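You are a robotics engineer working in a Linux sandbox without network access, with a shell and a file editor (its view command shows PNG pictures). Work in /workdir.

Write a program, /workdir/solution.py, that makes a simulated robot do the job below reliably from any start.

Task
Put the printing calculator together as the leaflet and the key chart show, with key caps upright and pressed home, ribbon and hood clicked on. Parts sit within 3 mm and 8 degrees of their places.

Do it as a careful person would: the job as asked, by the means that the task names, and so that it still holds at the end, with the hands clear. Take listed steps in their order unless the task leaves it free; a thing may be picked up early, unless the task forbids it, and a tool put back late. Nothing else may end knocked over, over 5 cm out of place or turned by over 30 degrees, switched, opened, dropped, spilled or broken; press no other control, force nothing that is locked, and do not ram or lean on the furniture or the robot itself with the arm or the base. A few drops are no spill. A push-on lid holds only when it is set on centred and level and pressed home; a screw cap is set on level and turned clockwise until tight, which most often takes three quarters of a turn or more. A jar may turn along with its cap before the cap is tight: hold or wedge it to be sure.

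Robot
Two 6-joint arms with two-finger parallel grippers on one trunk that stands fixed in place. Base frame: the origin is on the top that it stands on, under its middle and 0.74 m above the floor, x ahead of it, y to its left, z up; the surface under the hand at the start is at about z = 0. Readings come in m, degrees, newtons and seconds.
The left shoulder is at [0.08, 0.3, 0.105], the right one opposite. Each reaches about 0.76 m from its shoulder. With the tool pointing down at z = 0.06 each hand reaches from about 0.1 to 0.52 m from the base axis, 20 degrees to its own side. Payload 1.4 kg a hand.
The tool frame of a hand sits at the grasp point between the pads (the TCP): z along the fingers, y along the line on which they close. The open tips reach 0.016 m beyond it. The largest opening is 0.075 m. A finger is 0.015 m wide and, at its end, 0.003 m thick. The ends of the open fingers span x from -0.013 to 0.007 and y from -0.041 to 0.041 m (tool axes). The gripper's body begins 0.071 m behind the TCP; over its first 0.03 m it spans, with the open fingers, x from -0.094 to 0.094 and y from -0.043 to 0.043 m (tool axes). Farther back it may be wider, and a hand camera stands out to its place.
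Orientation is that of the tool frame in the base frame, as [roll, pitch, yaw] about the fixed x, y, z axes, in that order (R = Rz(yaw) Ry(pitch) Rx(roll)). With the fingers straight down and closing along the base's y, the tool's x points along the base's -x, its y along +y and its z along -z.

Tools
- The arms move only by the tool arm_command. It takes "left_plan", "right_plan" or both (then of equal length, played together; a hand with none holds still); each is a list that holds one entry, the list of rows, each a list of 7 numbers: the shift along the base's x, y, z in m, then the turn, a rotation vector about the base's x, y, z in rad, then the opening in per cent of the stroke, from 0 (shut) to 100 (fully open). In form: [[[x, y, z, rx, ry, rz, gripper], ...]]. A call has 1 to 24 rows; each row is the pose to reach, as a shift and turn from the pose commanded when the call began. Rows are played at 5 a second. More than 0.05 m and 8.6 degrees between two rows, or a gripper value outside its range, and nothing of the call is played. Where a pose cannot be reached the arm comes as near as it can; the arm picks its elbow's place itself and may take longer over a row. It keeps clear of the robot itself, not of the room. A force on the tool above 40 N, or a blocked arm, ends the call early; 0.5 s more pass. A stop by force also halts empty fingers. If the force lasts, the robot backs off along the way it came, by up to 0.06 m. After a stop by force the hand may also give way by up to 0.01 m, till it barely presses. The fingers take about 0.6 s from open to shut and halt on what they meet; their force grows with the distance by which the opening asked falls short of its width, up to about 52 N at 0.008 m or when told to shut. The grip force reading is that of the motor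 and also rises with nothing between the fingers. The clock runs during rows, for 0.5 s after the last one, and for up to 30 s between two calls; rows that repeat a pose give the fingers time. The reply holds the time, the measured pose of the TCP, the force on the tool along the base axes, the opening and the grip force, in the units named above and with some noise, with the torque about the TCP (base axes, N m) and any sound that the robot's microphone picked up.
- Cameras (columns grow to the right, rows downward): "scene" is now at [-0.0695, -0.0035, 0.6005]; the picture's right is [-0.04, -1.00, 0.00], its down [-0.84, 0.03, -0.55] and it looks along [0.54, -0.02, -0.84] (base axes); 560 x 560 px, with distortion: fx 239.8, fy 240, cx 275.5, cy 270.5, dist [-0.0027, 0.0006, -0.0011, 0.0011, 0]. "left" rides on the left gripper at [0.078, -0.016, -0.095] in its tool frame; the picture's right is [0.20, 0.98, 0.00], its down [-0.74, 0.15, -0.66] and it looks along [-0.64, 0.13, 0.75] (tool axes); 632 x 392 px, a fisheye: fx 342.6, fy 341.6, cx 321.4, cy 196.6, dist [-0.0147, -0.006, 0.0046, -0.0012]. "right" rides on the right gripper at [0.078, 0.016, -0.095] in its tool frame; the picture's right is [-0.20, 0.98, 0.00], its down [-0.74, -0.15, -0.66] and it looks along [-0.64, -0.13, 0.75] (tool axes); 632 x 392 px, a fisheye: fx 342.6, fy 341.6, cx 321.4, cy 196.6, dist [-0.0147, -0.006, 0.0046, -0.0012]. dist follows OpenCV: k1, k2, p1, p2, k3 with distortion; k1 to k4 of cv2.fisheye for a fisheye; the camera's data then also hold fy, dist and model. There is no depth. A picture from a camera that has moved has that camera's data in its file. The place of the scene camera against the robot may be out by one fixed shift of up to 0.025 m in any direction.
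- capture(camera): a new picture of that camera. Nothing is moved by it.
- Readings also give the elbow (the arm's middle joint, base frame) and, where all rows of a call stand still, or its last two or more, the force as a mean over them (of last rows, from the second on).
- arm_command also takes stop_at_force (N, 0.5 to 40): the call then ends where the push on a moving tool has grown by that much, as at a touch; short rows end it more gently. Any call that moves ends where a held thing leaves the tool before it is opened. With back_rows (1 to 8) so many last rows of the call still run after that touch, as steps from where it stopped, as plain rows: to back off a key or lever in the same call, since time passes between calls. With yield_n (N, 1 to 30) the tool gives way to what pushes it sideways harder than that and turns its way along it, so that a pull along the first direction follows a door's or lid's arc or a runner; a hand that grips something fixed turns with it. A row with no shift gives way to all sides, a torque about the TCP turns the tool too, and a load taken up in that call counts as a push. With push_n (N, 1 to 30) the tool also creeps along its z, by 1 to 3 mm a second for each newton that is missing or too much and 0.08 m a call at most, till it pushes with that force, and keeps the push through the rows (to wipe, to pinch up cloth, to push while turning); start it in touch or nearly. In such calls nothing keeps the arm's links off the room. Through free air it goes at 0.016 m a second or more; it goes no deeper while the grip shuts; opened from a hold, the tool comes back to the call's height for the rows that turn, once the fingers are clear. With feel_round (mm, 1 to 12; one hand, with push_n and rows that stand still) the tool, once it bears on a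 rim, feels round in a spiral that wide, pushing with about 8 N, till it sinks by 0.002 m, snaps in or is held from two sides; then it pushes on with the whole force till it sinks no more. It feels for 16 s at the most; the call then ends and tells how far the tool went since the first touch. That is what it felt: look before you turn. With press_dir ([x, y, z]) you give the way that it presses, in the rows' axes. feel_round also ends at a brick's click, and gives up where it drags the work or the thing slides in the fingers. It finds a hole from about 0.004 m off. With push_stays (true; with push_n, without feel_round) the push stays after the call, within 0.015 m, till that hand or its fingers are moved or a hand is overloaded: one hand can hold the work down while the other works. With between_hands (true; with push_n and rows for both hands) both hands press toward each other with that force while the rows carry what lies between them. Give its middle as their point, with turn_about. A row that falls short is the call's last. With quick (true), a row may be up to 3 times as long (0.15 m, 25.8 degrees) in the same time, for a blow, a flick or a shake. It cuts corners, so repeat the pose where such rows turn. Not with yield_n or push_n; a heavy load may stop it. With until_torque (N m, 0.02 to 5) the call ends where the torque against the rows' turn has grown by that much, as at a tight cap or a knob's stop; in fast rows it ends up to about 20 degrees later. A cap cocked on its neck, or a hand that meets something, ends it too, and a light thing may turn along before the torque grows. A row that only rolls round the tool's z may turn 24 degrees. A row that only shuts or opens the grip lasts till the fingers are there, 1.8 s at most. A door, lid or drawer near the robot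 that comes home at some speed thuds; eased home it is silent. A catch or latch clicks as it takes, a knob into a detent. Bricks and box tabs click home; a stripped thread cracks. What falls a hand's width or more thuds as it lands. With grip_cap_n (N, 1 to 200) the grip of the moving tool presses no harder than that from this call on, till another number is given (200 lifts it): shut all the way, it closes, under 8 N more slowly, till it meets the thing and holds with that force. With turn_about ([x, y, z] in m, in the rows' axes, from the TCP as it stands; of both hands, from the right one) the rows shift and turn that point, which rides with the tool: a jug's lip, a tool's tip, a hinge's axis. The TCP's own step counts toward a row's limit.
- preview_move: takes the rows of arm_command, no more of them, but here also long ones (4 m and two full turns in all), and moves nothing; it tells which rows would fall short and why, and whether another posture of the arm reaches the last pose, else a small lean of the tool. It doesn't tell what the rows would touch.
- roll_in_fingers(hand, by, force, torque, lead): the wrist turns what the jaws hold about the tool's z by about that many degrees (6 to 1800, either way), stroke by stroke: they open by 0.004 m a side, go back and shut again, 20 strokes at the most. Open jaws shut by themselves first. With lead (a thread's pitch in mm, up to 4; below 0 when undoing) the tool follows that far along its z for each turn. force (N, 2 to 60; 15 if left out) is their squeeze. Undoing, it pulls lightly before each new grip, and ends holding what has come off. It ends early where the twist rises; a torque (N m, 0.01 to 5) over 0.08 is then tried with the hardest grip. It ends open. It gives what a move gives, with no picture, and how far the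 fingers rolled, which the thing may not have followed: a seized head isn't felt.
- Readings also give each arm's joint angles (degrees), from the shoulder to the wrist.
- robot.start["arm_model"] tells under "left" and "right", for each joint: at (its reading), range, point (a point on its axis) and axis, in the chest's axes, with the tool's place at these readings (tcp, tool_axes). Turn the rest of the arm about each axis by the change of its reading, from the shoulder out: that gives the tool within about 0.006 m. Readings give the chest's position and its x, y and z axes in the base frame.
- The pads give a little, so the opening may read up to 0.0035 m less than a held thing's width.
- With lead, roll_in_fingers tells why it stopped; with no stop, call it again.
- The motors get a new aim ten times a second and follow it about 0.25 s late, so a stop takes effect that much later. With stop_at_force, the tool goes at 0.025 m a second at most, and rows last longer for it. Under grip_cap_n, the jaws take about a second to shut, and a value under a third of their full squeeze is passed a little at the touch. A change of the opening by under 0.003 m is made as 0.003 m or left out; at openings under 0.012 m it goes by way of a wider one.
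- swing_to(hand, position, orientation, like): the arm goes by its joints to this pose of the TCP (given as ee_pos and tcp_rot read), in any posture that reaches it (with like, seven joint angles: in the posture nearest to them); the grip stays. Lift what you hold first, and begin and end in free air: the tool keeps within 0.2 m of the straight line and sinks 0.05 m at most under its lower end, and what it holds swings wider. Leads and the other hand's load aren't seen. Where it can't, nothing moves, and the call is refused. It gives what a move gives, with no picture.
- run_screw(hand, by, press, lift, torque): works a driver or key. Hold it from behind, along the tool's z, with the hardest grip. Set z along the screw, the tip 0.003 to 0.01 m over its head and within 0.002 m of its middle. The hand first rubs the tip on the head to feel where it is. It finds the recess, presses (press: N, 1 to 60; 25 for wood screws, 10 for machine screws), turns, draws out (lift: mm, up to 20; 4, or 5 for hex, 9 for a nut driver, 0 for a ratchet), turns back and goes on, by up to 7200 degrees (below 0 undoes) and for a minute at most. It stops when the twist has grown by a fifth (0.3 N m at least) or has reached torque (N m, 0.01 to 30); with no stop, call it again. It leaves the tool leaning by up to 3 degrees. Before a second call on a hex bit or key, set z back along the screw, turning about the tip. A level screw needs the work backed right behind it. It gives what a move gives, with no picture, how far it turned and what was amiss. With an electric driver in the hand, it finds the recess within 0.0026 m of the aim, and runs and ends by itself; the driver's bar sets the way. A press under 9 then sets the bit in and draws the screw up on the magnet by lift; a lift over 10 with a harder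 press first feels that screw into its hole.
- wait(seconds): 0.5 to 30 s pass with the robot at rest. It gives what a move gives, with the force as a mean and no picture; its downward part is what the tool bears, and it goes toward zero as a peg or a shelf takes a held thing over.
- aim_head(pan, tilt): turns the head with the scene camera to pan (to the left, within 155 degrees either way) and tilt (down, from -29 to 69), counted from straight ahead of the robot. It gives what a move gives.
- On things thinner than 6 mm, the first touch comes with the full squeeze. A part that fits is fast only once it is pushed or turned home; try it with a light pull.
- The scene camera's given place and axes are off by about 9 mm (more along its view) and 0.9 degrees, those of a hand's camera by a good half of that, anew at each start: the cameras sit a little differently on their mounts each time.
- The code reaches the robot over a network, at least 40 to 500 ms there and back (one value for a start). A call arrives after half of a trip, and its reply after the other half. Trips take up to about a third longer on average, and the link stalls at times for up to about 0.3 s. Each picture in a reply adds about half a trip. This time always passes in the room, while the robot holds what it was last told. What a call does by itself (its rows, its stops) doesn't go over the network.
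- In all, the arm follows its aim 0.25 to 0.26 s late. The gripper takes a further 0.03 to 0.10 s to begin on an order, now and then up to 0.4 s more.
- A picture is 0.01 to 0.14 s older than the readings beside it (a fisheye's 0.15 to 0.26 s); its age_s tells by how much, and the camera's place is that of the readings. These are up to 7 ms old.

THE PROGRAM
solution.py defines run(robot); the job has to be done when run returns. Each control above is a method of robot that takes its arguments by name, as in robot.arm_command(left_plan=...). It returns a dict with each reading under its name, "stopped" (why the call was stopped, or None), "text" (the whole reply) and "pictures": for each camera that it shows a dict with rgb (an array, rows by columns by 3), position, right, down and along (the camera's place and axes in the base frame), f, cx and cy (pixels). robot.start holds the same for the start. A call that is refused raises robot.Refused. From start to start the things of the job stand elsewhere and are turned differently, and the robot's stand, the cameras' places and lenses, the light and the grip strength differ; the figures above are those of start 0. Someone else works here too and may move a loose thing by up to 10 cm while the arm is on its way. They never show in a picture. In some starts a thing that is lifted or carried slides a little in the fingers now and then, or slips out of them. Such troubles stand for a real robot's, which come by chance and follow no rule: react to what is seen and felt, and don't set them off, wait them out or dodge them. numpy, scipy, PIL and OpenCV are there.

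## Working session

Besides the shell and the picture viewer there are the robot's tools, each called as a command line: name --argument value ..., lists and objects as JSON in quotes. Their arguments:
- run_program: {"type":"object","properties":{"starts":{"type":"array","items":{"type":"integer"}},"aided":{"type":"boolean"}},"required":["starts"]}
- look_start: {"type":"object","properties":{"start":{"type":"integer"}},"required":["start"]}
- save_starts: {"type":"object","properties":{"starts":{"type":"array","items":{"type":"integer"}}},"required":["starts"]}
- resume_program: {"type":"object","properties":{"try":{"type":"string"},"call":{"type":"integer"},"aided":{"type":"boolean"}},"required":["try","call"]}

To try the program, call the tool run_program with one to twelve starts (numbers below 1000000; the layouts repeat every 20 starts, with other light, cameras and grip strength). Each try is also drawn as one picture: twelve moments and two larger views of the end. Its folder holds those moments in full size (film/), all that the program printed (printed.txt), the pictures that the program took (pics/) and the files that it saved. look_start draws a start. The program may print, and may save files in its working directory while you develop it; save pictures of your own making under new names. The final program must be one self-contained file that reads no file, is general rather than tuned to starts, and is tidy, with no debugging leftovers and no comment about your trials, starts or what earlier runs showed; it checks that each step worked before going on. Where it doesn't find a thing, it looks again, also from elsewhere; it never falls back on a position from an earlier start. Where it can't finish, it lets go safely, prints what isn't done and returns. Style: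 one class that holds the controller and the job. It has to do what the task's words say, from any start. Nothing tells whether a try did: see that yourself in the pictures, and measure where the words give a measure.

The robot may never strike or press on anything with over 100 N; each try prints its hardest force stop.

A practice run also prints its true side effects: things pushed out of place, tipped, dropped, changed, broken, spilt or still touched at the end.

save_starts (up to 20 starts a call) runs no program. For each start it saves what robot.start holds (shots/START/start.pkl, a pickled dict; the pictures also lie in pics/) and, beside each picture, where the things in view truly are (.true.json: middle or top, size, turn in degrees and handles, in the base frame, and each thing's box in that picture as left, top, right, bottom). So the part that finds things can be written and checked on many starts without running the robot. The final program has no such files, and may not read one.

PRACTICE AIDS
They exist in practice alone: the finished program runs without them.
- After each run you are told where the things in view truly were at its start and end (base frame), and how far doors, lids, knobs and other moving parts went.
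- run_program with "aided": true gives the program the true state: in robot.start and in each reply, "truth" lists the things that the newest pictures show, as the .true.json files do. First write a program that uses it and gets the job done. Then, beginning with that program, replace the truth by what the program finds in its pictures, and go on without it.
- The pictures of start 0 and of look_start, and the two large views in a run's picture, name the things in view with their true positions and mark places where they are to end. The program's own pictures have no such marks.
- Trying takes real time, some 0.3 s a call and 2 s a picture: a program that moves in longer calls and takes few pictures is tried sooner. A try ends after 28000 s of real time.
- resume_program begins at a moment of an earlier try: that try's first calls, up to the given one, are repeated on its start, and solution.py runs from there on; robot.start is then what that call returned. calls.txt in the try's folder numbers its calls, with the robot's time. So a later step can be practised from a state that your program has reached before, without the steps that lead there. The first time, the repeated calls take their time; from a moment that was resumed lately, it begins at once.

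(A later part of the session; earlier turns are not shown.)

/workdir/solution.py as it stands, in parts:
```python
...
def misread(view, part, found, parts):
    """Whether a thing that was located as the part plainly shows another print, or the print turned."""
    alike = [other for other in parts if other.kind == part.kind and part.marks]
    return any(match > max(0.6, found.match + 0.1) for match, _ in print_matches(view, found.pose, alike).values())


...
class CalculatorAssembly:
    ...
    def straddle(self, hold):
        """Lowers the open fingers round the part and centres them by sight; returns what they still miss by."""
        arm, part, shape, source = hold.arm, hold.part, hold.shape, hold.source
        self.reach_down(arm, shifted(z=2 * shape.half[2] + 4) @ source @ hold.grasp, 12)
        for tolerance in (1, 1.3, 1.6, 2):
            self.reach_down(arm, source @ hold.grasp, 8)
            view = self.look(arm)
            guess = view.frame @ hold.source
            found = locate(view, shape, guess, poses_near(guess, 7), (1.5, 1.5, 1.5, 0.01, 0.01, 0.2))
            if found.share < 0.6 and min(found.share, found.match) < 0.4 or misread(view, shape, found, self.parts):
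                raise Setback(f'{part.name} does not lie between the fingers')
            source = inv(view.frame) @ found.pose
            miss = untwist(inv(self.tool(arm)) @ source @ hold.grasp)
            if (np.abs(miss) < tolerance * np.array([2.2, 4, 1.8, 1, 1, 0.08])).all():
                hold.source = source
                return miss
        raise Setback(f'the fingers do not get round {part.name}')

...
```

```bash
cd /workdir; python - <<'E'
from tools.ed import sub
sub('e',"""            if found.share < 0.6 and min(found.share, found.match) < 0.4 or misread(view, shape, found, self.parts):
""","""            outline_needed = 0.3 if found.match > 0.85 else 0.4 if found.match > 0.4 else 0.6
            if found.share < outline_needed or misread(view, shape, found, self.parts):
""")
E
awk 'length>120' src/*.py; tools/mk.sh; md5sum solution.py; cp -r src scratch/src044; cp solution.py scratch/final044.py; python -m pyflakes solution.py 2>&1 | head; sed -n 1,170p src/a_geometry.py
```

```text
fc89f295292228680ff32d8da4088054  solution.py
python3.13: No module named pyflakes
"""Puts the printing calculator together: ribbon, hood, paper roll, then the key caps row by row.

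Lengths are in mm and poses are 4x4 matrices. Places are given in the calculator's frame: the
origin lies on the table under its body, x points to its back, y to its left and z up.
"""
from functools import lru_cache
from itertools import islice
from types import SimpleNamespace as Record

import cv2
import numpy as np
from scipy.spatial import ConvexHull
from scipy.spatial.transform import Rotation

# ---------------------------------------------------------------- poses

UP = np.array([0.0, 0.0, 1.0])
norm = np.linalg.norm


def unit(v):
    return v / (norm(v, axis=-1, keepdims=True) + 1e-12)


def pose(rotation=None, position=(0, 0, 0)):
    T = np.eye(4)
    if rotation is not None:
        T[:3, :3] = rotation
    T[:3, 3] = position
    return T


def inv(T):
    return pose(T[:3, :3].T, -T[:3, :3].T @ T[:3, 3])


def apply(T, points):
    return np.asarray(points, float) @ T[:3, :3].T + T[:3, 3]


def rotation_of(vector):
    return cv2.Rodrigues(np.array(vector, float))[0]


def vector_of(T):
    return Rotation.from_matrix(T[:3, :3]).as_rotvec()


def turned(x=0.0, y=0.0, z=0.0):
    """The pose that turns by so many degrees about the fixed x, y and z axes."""
    return pose(Rotation.from_euler('xyz', [x, y, z], degrees=True).as_matrix())


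def shifted(x=0.0, y=0.0, z=0.0):
    return pose(None, (x, y, z))


def downward(yaw=0.0, lean=0.0):
    """A tool that points down, with its camera on the near side and its fingers leaning away from it."""
    return turned(y=180 - lean, z=yaw)


def twist(step):
    return pose(rotation_of(step[3:]), step[:3])


def twists(steps):
    T = np.tile(np.eye(4), (len(steps), 1, 1))
    T[:, :3, :3], T[:, :3, 3] = Rotation.from_rotvec(steps[:, 3:]).as_matrix(), steps[:, :3]
    return T


def untwist(T):
    return np.r_[T[:3, 3], vector_of(T)]


def stepped(T, step):
    """T shifted, and turned about its own origin, along the axes of the frame that it is given in."""
    return pose(rotation_of(step[3:]) @ T[:3, :3], T[:3, 3] + step[:3])


def step_between(start, end):
    return np.r_[end[:3, 3] - start[:3, 3], vector_of(end @ inv(start))]


def gap_between(start, end):
    """Distance in mm and angle in degrees."""
    step = step_between(start, end)
    return norm(step[:3]), np.degrees(norm(step[3:]))


def line(start, end, pace):
    """Evenly spaced poses that lead from start to end, at most pace apart."""
    distance, angle = gap_between(start, end)
    count = int(max(distance / pace, angle / 7.5)) + 1
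    return [stepped(start, step_between(start, end) * (k + 1) / count) for k in range(count)]


def heading(T):
    return np.degrees(np.arctan2(T[1, 0], T[0, 0]))


def grid(*axes):
    return np.stack(np.meshgrid(*axes, indexing='ij'), -1).reshape(-1, len(axes)).astype(float)


def spread(half, step):
    return np.arange(-half, half + step / 2, step)


def around(T, x=(0,), y=(0,), z=(0,), yaw=(0,)):
    """T with every combination of these shifts and turns, along its own axes."""
    return T @ twists(grid(x, y, z, [0], [0], np.radians(yaw)))


# ---------------------------------------------------------------- arm kinematics

JOINTS = [0, 1, 3, 4, 5, 6]
JOINT_STIFFNESS = np.repeat([80e3, 10e3], 3)  # N mm per radian
LEAST_BEND = np.radians(12)  # of the elbow: an arm at full stretch cannot be steered


def chain_of(model, chest):
    zero, limits = np.radians(model['at'])[JOINTS], np.radians(model['range'])[JOINTS]
    points = (np.array(model['point'])[JOINTS] + chest) * 1000
    upper_arm, forearm = unit(np.diff(points[1:4], axis=0))
    limits[2, 0] = zero[2] - np.arccos(upper_arm @ forearm) + LEAST_BEND
    return Record(zero=zero, limits=limits, points=points, axes=unit(np.array(model['axis'], float)[JOINTS]),
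                  tool=pose(Rotation.from_matrix(np.transpose(model['tool_axes'])).as_matrix(),
                            (np.array(model['tcp']) + chest) * 1000))


def forward(chain, joints):
    """The tool's pose in the base frame, and its Jacobian."""
    T, axes, points = np.eye(4), [], []
    for axis, point, angle in zip(chain.axes, chain.points, joints - chain.zero):
        axes.append(T[:3, :3] @ axis)
        points.append(apply(T, point))
        R = rotation_of(axis * angle)
        T = T @ pose(R, point - R @ point)
    T = T @ chain.tool
    return T, np.vstack([np.cross(axes, T[:3, 3] - points).T, np.transpose(axes)])


def solve_joints(chain, goal, guess=None):
    """Joint angles for a pose, and the degrees left to the nearest limit (below 0: out of reach)."""
    joints, weight = np.array(chain.zero if guess is None else guess), np.repeat([1.0, 200.0], 3)
    for _ in range(25):
        T, J = forward(chain, joints)
        error, J = step_between(T, goal) * weight, J * weight[:, None]
        if norm(error) < 0.05:
            room = np.minimum(joints - chain.limits[:, 0], chain.limits[:, 1] - joints)
            return joints, np.degrees(room.min())
        change = J.T @ np.linalg.solve(J @ J.T + 10 * np.eye(6), error)
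        joints += change * min(1, 0.5 / np.abs(change).max())
    return joints, -90.0


def error_basis(chain, joints):
    """How joint offsets, the arm's footing, the hand's seating and sag move the tool off its reading."""
    T, J = forward(chain, joints)
    footing = np.eye(6)
    footing[:3, 3:] = np.cross(np.eye(3), T[:3, 3] - chain.points[0]).T
    return np.hstack([J, footing, np.kron(np.eye(2), T[:3, :3]), J[:, 1:4] * J[2, 1:4] / 1000])


ERROR_SPREAD = np.r_[[0.035] * 6, 25, 25, 4, 0.01, 0.01, 0.04, [2] * 3, [0.01] * 3, [0.06] * 3]
```

```bash
cd /workdir; cat src/b_vision.py src/c_shapes.py
```

```text
# ---------------------------------------------------------------- cameras

GAMMA = 1.8


def view_of(picture):
    axes = np.transpose([picture['right'], picture['down'], picture['along']])
    rgb = picture['rgb'].astype(np.float32)
    return Record(rgb=cv2.GaussianBlur(rgb, (0, 0), 0.6),
                  light=cv2.GaussianBlur(255 * (rgb / 255) ** GAMMA, (0, 0), 0.6),
                  focal=np.array([picture['f'], picture.get('fy', picture['f'])]),
                  centre=np.array([picture['cx'], picture['cy']]),
                  dist=np.array(picture.get('dist', [0.0] * 4)),
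                  fisheye=picture.get('model') == 'fisheye',
                  read=pose(Rotation.from_matrix(axes).as_matrix(), np.array(picture['position']) * 1000))


def distortion(view, t):
    k, t2 = view.dist, t * t
    return 1 + t2 * (k[0] + t2 * (k[1] + (t2 * (k[2] + t2 * k[3]) if view.fisheye else 0)))


def project(view, points):
    r = np.hypot(points[..., 0], points[..., 1]) + 1e-9
    t = np.arctan2(r, points[..., 2]) if view.fisheye else r / np.maximum(points[..., 2], 1e-3)
    return points[..., :2] * (t * distortion(view, t) / r)[..., None] * view.focal + view.centre


def project_all(view, poses, points):
    return project(view, points @ poses[:, :3, :3].transpose(0, 2, 1) + poses[:, None, :3, 3])


def rays(view, pixels):
    m = (pixels - view.centre) / view.focal
    t = d = norm(m, axis=-1) + 1e-9
    for _ in range(4):
        t = d / distortion(view, t)
    t = t if view.fisheye else np.arctan(t)
    return np.concatenate([m * (np.sin(t) / d)[..., None], np.cos(t)[..., None]], -1)


def inside(view, pixels, margin=4):
    return ((pixels > margin) & (pixels < np.array(view.rgb.shape[1::-1]) - 1 - margin)).all(-1)


def sample(image, pixels, kind=cv2.INTER_LINEAR):
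    pixels = pixels.astype(np.float32)
    return cv2.remap(image, pixels[..., 0], pixels[..., 1], kind, borderMode=cv2.BORDER_REPLICATE)


def camera_mount(s):
    """Where a hand's camera is meant to sit in the tool frame; s is 1 on the left and -1 on the right."""
    axes = np.transpose([[0.2029 * s, 0.9792, 0], [-0.7384, 0.153 * s, -0.6568], [-0.6431, 0.1333 * s, 0.7541]])
    return pose(Rotation.from_matrix(axes).as_matrix(), (78, -16.2 * s, -95.2))


# ---------------------------------------------------------------- edge models

def solid(corners, colour, shade=0.5, spacing=3.0):
    """A convex body with points along its edges; shade is the brightness of its sides against its top."""
    corners = np.array(corners, float)
    hull = ConvexHull(corners)
    planes, face = np.unique(np.round(hull.equations, 4) + 0.0, axis=0, return_inverse=True)
    points, along = [], []
    for i, (triangle, neighbours) in enumerate(zip(hull.simplices, hull.neighbors)):
        for k in range(3):
            if spacing and neighbours[k] > i and face[neighbours[k]] != face[i]:
                a, b = corners[np.delete(triangle, k)]
                count = round(norm(b - a) / spacing)
                points += [a + (b - a) * (j + 1) / (count + 1) for j in range(count)]
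                along += [unit(b - a)] * count
    centre = corners.mean(0)
    return Record(corners=corners, planes=planes, centre=centre, radius=norm(corners - centre, axis=1).max(),
                  tones=np.outer(shade + (1 - shade) * np.clip(planes[:, 2], 0, 1), colour),
                  points=np.reshape(points, (-1, 3)), along=np.reshape(along, (-1, 3)))


def model_of(solids, backdrop=None, shadowed=False):
    """Bodies that move as one; the top of a shadowed model may look darker than its sides."""
    return Record(solids=solids, backdrop=backdrop, shadowed=shadowed,
                  points=np.vstack([s.points for s in solids]), along=np.vstack([s.along for s in solids]))


def cast(scene, directions):
    """Depth, tone and index of what the rays meet first; a scene lists (model, pose in the camera)."""
    count = len(directions)
    depth, tone, which = np.full(count, np.inf), np.full((count, 3), np.nan), np.full(count, -1)
    for index, (model, T) in enumerate(scene):
        eye, local = inv(T)[:3, 3], directions @ T[:3, :3]
        for body in model.solids:
            c = body.centre - eye
            i = np.flatnonzero(c @ c - (local @ c) ** 2 < body.radius ** 2)
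            if not len(i):
                continue
            slope = local[i] @ body.planes[:, :3].T + 1e-12
            t = -(body.planes[:, :3] @ eye + body.planes[:, 3]) / slope
            entries = np.where(slope < 0, t, -np.inf)
            entry = entries.max(1)
            hit = (entry > 0) & (entry < np.where(slope > 0, t, np.inf).min(1)) & (entry < depth[i])
            depth[i[hit]], tone[i[hit]], which[i[hit]] = entry[hit], body.tones[entries.argmax(1)[hit]], index
    return depth, tone, which


def visible_edges(view, model, T, others=()):
    """The edge points that should show plainly: model point, pixel, normal and expected change of colour."""
    scene = [(model, T), *others]
    points = apply(T, model.points)
    i = np.flatnonzero(inside(view, project(view, points)) & (points[:, 2] > 10))
    i = i[cast(scene, unit(points[i]))[0] > norm(points[i], axis=1) - 0.7]
    distance, pixels = norm(points[i], axis=1), project(view, points[i])
    tangent = (project(view, points[i] + 0.1 * model.along[i] @ T[:3, :3].T) - pixels) / 0.1
    normal = unit(tangent)[:, ::-1] * [1, -1]
    across = pixels[:, None] + normal[:, None] * np.array([[-2.4], [-0.4], [0.4], [2.4]])
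    depth, tone, which = cast(scene, rays(view, across).reshape(-1, 3))
    depth, tone, which = depth.reshape(-1, 4), tone.reshape(-1, 4, 3), which.reshape(-1, 4)
    if model.backdrop is not None:
        tone[which < 0] = model.backdrop
    unknown = np.isnan(tone[:, 1:3, 0]).any(1)
    tone = np.nan_to_num(tone, nan=-100)
    change = tone[:, 2] - tone[:, 1]
    size = norm(change, axis=1)
    crease = (which[:, 1:3] == 0).all(1) & (norm(unit(tone[:, 1]) - unit(tone[:, 2]), axis=1) < 0.01)
    alone = norm(tone[:, 0] - tone[:, 1], axis=1) + norm(tone[:, 3] - tone[:, 2], axis=1) < 0.6 * size
    strong = unknown | (size > norm(tone[:, 2] + tone[:, 1], axis=1) / 8)
    sideways = norm(tangent, axis=1) * distance > 0.3 * view.focal[0]
    covered = ((which > 0) & (depth < distance[:, None] - 1)).any(1)
    keep = alone & strong & sideways & ~covered
    return Record(points=model.points[i[keep]], pixels=pixels[keep], normal=normal[keep],
                  change=(unit(change) * ~(unknown | crease & model.shadowed)[:, None])[keep])


def edge_peaks(view, edges, reach):
    """Offsets and contrasts of the three strongest picture edges across each model edge."""
    offsets = spread(reach + 1.5, 0.5)
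    line = edges.pixels[:, None] + edges.normal[:, None] * offsets[:, None]
    side = 1.2 * edges.normal[:, None, ::-1] * [1, -1]
    profile = sum(sample(view.light, line + k * side, cv2.INTER_CUBIC) for k in (-1, 0, 1)) / 3
    slope = profile[:, 4:] - profile[:, :-4]
    level = np.maximum((profile[:, 4:] + profile[:, :-4]).mean(2) / 510, 0.004) ** (1 / GAMMA)
    response = np.where(edges.change.any(1)[:, None], (slope * edges.change[:, None]).sum(2), norm(slope, axis=2))
    contrast = response / (np.sqrt(3) * GAMMA * level ** (GAMMA - 1) * (255 * level + 14))
    a, b, c = response[:, :-2], response[:, 1:-1], response[:, 2:]
    contrast = np.where((b > a) & (b >= c) & (contrast[:, 1:-1] > 0.11), contrast[:, 1:-1], 0)
    at = offsets[3:-3] + np.clip(0.25 * (a - c) / np.minimum(a - 2 * b + c, -1e-6), -0.5, 0.5)
    best = np.argsort(-contrast, axis=1)[:, :3]
    return np.take_along_axis(at, best, 1), np.take_along_axis(contrast, best, 1)


def fit(view, model, T, others=(), slack=(20, 20, 20, 0.1, 0.1, 0.1), reaches=(8, 3), prior=None):
    """Refines a model's pose in the camera; slack is how far it may lie off the prior, in its own axes."""
    prior = T if prior is None else prior
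    stiffness = np.diag(1 / np.square(slack)) if np.ndim(slack) == 1 else np.linalg.inv(slack)
    for reach in reaches:
        edges = visible_edges(view, model, T, others)
        if len(edges.points) < 6:
            return Record(pose=T, share=0.0, count=0, information=stiffness)
        at, contrast = edge_peaks(view, edges, reach)
        rows = np.arange(len(at))
        for scale in np.geomspace(0.7 * reach, 0.7, 7):
            points = apply(T, edges.points)
            pixels = project(view, points)
            pull = np.transpose([((project(view, points + 0.01 * axis) - pixels) * edges.normal).sum(1) / 0.01
                                 for axis in T[:3, :3].T])
            J = np.hstack([pull, np.cross(edges.points, pull)])
            error = at - ((pixels - edges.pixels) * edges.normal).sum(1)[:, None]
            weight = 2 * np.minimum(contrast, 0.5) / (1 + (error / scale) ** 2) ** 2
            best = weight.argmax(1)
            error, weight = error[rows, best], weight[rows, best]
            information = J.T @ (J * weight[:, None])
            T = T @ twist(np.linalg.solve(information + stiffness,
                                          J.T @ (weight * error) - stiffness @ untwist(inv(prior) @ T)))
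    good = (np.abs(error) < 1) & (weight > 0)
    return Record(pose=T, share=good.mean(), count=good.sum(), information=information)


def search(view, model, T, candidates, others=(), count=3, blur=2.0):
    """Of many poses near T, those that bring the model's edges best onto the picture's."""
    edges = visible_edges(view, model, T, others)
    if len(edges.points) < 6:
        return [T]
    few = slice(None, None, len(edges.points) // 200 + 1)
    grey = np.log(cv2.GaussianBlur(view.rgb.mean(2), (0, 0), blur) + 14)
    slope = np.dstack(np.gradient(grey)[::-1])
    pixels = project_all(view, candidates, edges.points[few])
    across, sign = (sample(slope, pixels) * edges.normal[few]).sum(2), np.sign(edges.change[few].sum(1))
    score = np.clip(np.where(sign == 0, np.abs(across) / 2, across * sign), -0.1 / blur, 0.2 / blur).mean(1)
    found = []
    for _ in range(count):
        best = score.argmax()
        found.append(candidates[best])
        score[np.abs(pixels[:, ::5] - pixels[best, ::5]).mean((1, 2)) < 2 * blur] = -np.inf
    return found


def best_of(fits):
    return max(fits, key=lambda f: f.share)


def by_merit(choices):
    return sorted((choice for choice in choices if np.isfinite(choice.merit)), key=lambda choice: -choice.merit)


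# ---------------------------------------------------------------- the things

TRAY_FLOOR, TRAY_RIM, TRAY_HALF = 4.0, 11.0, np.array([135.0, 110.0])
DECK = 50.0
BOARD_FOOT = 134.0
KEY_CHART = (('7', '8', '9', '-'), ('4', '5', '6', '+'), ('1', '2', '3', 'T'), (None, '0', None, None))
KEY_COLUMNS = (52.0, 21.0, -10.0, -50.0)
KEY_ROWS = ((-12.0, 44.0), (-43.0, 38.0), (-74.0, 32.0), (-105.0, 26.0))
KEY_COLOURS = {'-': (205, 45, 45), '+': (45, 95, 205), 'T': (50, 170, 90)}
STEM_PLATE, STEM_TOP = 6.45, 14.0
PAD = np.array([0.8, 0.0, 8.1])  # in the tool frame: the middle of where the finger tips hold a thing
TIP = np.array([4.0, 0.0, 13.1])  # and where the shut fingers press
WIDEST = 75.0

WHITE, CREAM, BLACK, STEEL = (225, 225, 225), (230, 225, 190), (30, 32, 38), (150, 152, 155)
INKY = (150, 55, 60)
CASE, KEYPAD, FINGER, GROUND = (125, 145, 160), (48, 50, 60), (22, 24, 24), (125, 115, 95)


UNDERLINE = (1.0, -3, -4.7, 3, -4.7)
SOCKET = [(3.2, -1.7, -1.7, 1.7, -1.7, 1.7, 1.7, -1.7, 1.7, -1.7, -1.7, 1.7, 1.7)]
PRINTS = {
    '0': [(1.3, 0, 4.6, 1.8, 3.7, 2.6, 1.4, 2.6, -1.4, 1.8, -3.7, 0, -4.6, -1.8, -3.7, -2.6, -1.4, -2.6, 1.4,
           -1.8, 3.7, 0, 4.6)],
    '1': [(1.3, -2.4, 3, 0.2, 4.5, 0.2, -4.5), (1.1, -2.6, -4.6, 2.8, -4.6)],
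    '2': [(1.3, -2.5, 2.7, -1.7, 4.1, 0, 4.6, 1.8, 4, 2.4, 2.3, 1.5, 0.3, -1.6, -2.4, -2.7, -4.5, 2.7, -4.5)],
    '3': [(1.3, -2.5, 2.8, -1.6, 4.2, 0, 4.6, 1.8, 4, 2.4, 2.4, 1.5, 0.7, -0.6, 0.1, 1.7, -0.5, 2.7, -2.2, 2, -4,
           0, -4.6, -1.8, -4.1, -2.7, -2.6)],
    '4': [(1.2, 1.6, -4.6, 1.6, 4.5, -3, -2.2, 3.1, -2.2)],
    '5': [(1.3, 2.3, 4.5, -2, 4.5, -2.3, 0.1, 0.3, 1.2, 2.1, 0.3, 2.7, -1.7, 2, -3.8, 0, -4.6, -1.8, -4.1, -2.6, -2.9)],
    '6': [(1.1, 1.9, 3.9, 0.2, 4.9, -1.4, 4, -2.1, 1.2, -1.6, -1.6, 0.1, -2.6, 1.6, -2, 2.2, -0.2, 1.6, 1.5, 0.2, 2.1,
           -2, 0.8), UNDERLINE],
    '7': [(1.3, -2.7, 4.5, 2.7, 4.5, 0.9, 1.3, -0.3, -1.7, -0.7, -4.6)],
    '8': [(1.1, 0, 1.3, -1.9, 2.4, -1.7, 4.2, 0, 4.9, 1.7, 4.2, 1.9, 2.4, 0, 1.3, -2.1, 0.2, -1.9, -1.9, 0, -2.6,
           1.9, -1.9, 2.1, 0.2, 0, 1.3), UNDERLINE],
    '9': [(1.1, -1.9, -1.6, -0.2, -2.6, 1.4, -1.7, 2.1, 1.1, 1.6, 3.9, -0.1, 4.9, -1.6, 4.3, -2.2, 2.5, -1.6, 0.8,
           -0.2, 0.2, 2, 1.5), UNDERLINE],
    '-': [(2.2, -3.7, 0, 3.7, 0)],
    '+': [(2.2, -3.7, 0, 3.7, 0), (2.2, 0, -3.7, 0, 3.7)],
    'T': [(2, -3.8, 4.3, 3.8, 4.3), (2.4, 0, 4, 0, -4.2)],
    'ribbon': [(1.2, -6, 2.5, -6, -2.5), (1.2, -3.5, -2.5, -3.5, 2.5, 0.2, -2.5, 0.2, 2.5), (1.2, 2.8, 2.5, 2.8, -2.5),
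               (1.2, 6.2, 2.5, 3.2, 0, 6.4, -2.5)],
    'hood': [(3.7, -30, 0, 30, 0)],
}


def block(xs, ys, zs):
    return [(x, y, z) for x in xs for y in ys for z in zs]


def square(x, y, half, *levels):
    return block((x - half, x + half), (y - half, y + half), levels)


def calculator_model():
    solids = [solid(block((4.65, 127.8), (-81.45, 81.45), (0, DECK)), CASE),
              solid(block((-123.7, -120.3), (-76.3, 76.3), (0, 19.7)), CASE),
              solid(block((51.15, 58.8), (-29.8, 29.8), (DECK, DECK + 8.8)), (110, 110, 112)),
              solid(square(35, 0, 2.9, DECK, DECK + 6.3), STEEL, spacing=1.5)]
    cheek = ((-123.7, 0), (-123.7, 26.1), (4.65, 48.4), (4.65, 0))
    rail = ((-2.85, 0), (2.85, 0), (-2.85, 5.1), (2.85, 5.1), (-0.5, 7.5), (0.5, 7.5))
    prong = ((10.9, 23.5), (4.7, 23.5), (4.7, 32), (8.4, 38.8), (10.9, 38.8))
    for s in (1, -1):
        fork = (s * 30.7, s * 34.4)
        solids += [solid([(x, s * y, z) for x, z in cheek for y in (76.3, 81.45)], CASE),
                   solid([(x, s * 53.45 + y, DECK + z) for x in (16.8, 61.1) for y, z in rail], BLACK, 0.8),
                   solid(block((96.1, 117.9), fork, (DECK, DECK + 23.5)), STEEL, 0.75)]
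        solids += [solid([(107 + t * x, y, DECK + z) for x, z in prong for y in fork], STEEL, 0.75) for t in (1, -1)]
    for (x, z), keys in zip(KEY_ROWS, KEY_CHART):
        solids.append(solid(block((x - 15.5, x + 16.65), (-76.3, 76.3), (0, z)), KEYPAD, 0.3))
        for y, key in zip(KEY_COLUMNS, keys):
            if key:
                peg = square(x, y, 2.76, z + STEM_PLATE, z + 12.6) + square(x, y, 1.9, z + STEM_TOP)
                solids += [solid(square(x, y, 5.4, z, z + STEM_PLATE), STEEL, 0.2, 2.1), solid(peg, STEEL, 0.6, 2)]
    return model_of(solids)


def finger_rings(opening, side):
    """Cross-sections of a finger in the tool frame, from its tip to its root."""
    rings = ((13.1, -5.4, 7.0, -0.2, 2.75), (-13.6, -28.6, 6.85, 0.65, 7.5),
             (-50.8, -62.8, 6.7, 3.3, 23.1), (-62.0, -62.8, 6.7, 3.3, 23.1))
    return [block((x0, x1), (side * (opening / 2 + y0), side * (opening / 2 + y1)), (z,))
            for z, x0, x1, y0, y1 in rings]


def hand_model(opening):
    solids = [solid(block((-90, 12), (-65, 65), (-100, -62)), FINGER, 1, 0)]
    for side in (1, -1):
        rings = finger_rings(opening, side)
        solids += [solid(a + b, FINGER, 1) for a, b in zip(rings, rings[1:])]
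    return model_of(solids, backdrop=(120, 120, 120))


def cylinder(radius, half, sides):
    angles = np.linspace(0, 2 * np.pi, sides, endpoint=False)
    return [(radius * np.cos(a), y, radius * np.sin(a)) for a in angles for y in (-half, half)]


def room_model():
    """What the hand has to stay off: the table, and the boards that lean behind the calculator."""
    board = [(x, y, z) for x, z in ((BOARD_FOOT, 0), (BOARD_FOOT + 230, 400), (900, 0)) for y in (-900, 900)]
    floor = block((-900, 900), (-900, 900), (-50, 0))
    return model_of([solid(corners, GROUND, spacing=0) for corners in (board, floor)])


def rim_model():
    x, y = TRAY_HALF
    walls = [wall for s in (1, -1) for wall in (((s * (x - 4), s * x), (-y, y)), ((-x, x), (s * (y - 4), s * y)))]
    return model_of([solid(block(*wall, (0, TRAY_RIM)), GROUND, spacing=10) for wall in walls])


@lru_cache(maxsize=None)
def hand_points(*openings):
    """Points round the gripper's body, and on the fingers at these openings, in the tool frame."""
    body = [grid(spread(94, 11.75), spread(60, 15), [-71]), grid(spread(48, 12) - 40, spread(60, 15), [-62]),
            grid((-105, 105), spread(60, 15), spread(30, 15) - 116)]
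    return np.vstack(body + [hand_model(min(opening, WIDEST)).points for opening in openings])


def clearance(points, scene, least=15.0):
    """How far, up to least, the points stay from the bodies of a scene, which lists (model, pose)."""
    for model, T in scene:
        local = apply(inv(T), points)
        for body in model.solids:
            near = local[((local - body.centre) ** 2).sum(1) < (body.radius + least) ** 2]
            least = (near @ body.planes[:, :3].T + body.planes[:, 3]).max(1).min(initial=least)
    return least


def freedom(T, openings, scene):
    """A score for how well a hand at T stays off each thing of a scene."""
    points = apply(T, hand_points(*openings))
    free = np.array([clearance(points, [thing], 6) for thing in scene])
    return 12 - 2 * (6 - free).sum() if free.min() > -1 else -np.inf


def box(size, colour):
    half = np.array(size) / 2 - 0.2
    return solid(block(*zip(-half, half)), colour, 0.55, min(size) / 8.5)


def spool(y):
    return solid([(x, y + z, 7.3) for x, _, z in cylinder(7.2, 1, 16)[::2]] + [(0, y, 7.4)], KEY_COLOURS['-'], 1, 2)


def part_of(name, size, colour, foot, symmetry, solids=None, **handling):
    """A part's own frame lies at its middle, turned as it is to sit on the calculator.

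    tips: how far above its underside the fingers end; lane: the x up to which it may be carried across, in front
    of nooks that it could fall into; hover: a height over its seat at which it touches nothing; entry: the height
    at which it stands when it misses its mount; gate: a height at which it has passed between guides on its way
    down; press: the force that clicks it on; rides: how far it rides up between the fingers as they shut.
    """
    half = np.array(size) / 2
    return Record(name=name, half=half, colour=colour, kind=(size, colour), symmetry=symmetry, marks=PRINTS.get(name),
                  model=model_of(solids or [box(size, colour)], shadowed=True), turn=np.eye(4),
                  seat=shifted(*foot) @ shifted(z=half[2]), fitted=False, disturbed=False, last_seen=None,
                  home=[], tried=[], searches=0,
                  **{'gate': None, 'rolls': False, 'rides': 0, **handling})


def parts_in_order():
    ribbon = [box((22, 56, 15), KEYPAD), spool(17), spool(-17)]
    roll = [solid(cylinder(24, 28, 36), WHITE, 0.8, 4), solid(cylinder(4, 40, 12), BLACK, 0.8, 2)]
    parts = [part_of('ribbon', (22, 56, 15), INKY, (35, 0, DECK), 360, ribbon,
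                     label=(5, 8), tips=6, lane=80, hover=17, entry=7, press=24),
             part_of('hood', (52, 120, 24), CREAM, (39, 0, DECK), 180,
                     label=(8, 42), tips=10, lane=80, hover=23, entry=7.5, press=24),
             part_of('roll', (48, 56, 48), WHITE, (107, 0, DECK + 3.8), 180, roll,
                     tips=12, lane=-30, hover=41, entry=10, gate=26, press=0, rolls=True)]
    for (x, z), keys in zip(KEY_ROWS, KEY_CHART):
        parts += [part_of(key, (17, 50 if key == '0' else 17, 13), KEY_COLOURS.get(key, WHITE), (x, y, z + 7),
                          {'+': 90, '-': 180, '0': 180}.get(key, 360),
                          label=(6.5, 6), tips=4, lane=max(x - 30, -105), hover=13, entry=6.8, press=14, rides=1.8)
                  for y, key in zip(KEY_COLUMNS, keys) if key]
    return parts


def body_colour(part):
    return part.model.solids[0].tones.max(0)


def postures(part):
    """Stand-ins for a part that has tumbled: its bare shape, flat and on its side; turn is the part's own frame."""
    shapes = []
    for turn in (np.eye(4), turned(y=90)):
        half, colour = np.abs(turn[:3, :3]) @ part.half, body_colour(part)
        bare = dict(half=half, turn=turn, colour=colour, model=model_of([box(2 * half, colour)], shadowed=True))
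        shapes.append(Record(**{**vars(part), **({} if part.rolls else bare), 'marks': None}))
    return shapes[:1] if part.rolls else shapes


def grasps_on(shape, yaws, leans, tips):
    """Ways to take a shape: the tool in its frame, the width between the pads, and how awkward each is.

    A roll may be taken from any side round its axis, or by its ends, above the spindle.
    """
    for yaw, lean, tip in grid(yaws, leans, tips):
        by_ends = shape.rolls and yaw % 180 == 0
        height = 5 * np.cos(np.radians(lean)) + 6.2 * np.sin(np.radians(abs(lean))) + tip + 20 * by_ends - shape.half[2]
        width = 2 * shape.half[0 if yaw % 180 else 1]
        for tilt in spread(24 * (shape.rolls and not by_ends), 12) if width < WIDEST - 15 else ():
            grasp = turned(y=tilt) @ shifted(z=height) @ downward(yaw, lean) @ shifted(*-PAD)
            yield grasp, width, 0.15 * (abs(lean) + abs(tilt)) + 0.03 * abs(yaw) + tip - tips[0] + 6 * by_ends


def work_left(shape, T):
    """A score for what is still to be done about a part after its stand-in is let go at T, just above a tray."""
    T = T @ shape.turn
    if shape.rolls:
        return 60 * abs(T[2, 1]) + 10 * abs(T[0, 1])
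    upward = T[2, :3] / np.abs(shape.half @ shape.turn[:3, :3])
    _, second, first = np.argsort(np.abs(upward))
    unsure = 12 * abs(upward[second] / upward[first])
    if first == 2 and upward[2] > 0:
        return unsure + 0.1 * abs((heading(T) + shape.symmetry / 2) % shape.symmetry - shape.symmetry / 2)
    on_end = first == 1 and shape.half[1] > 20
    return unsure + (120 if on_end else 80 if first == 2 else 40 + 15 * abs(T[0, 2]))
```

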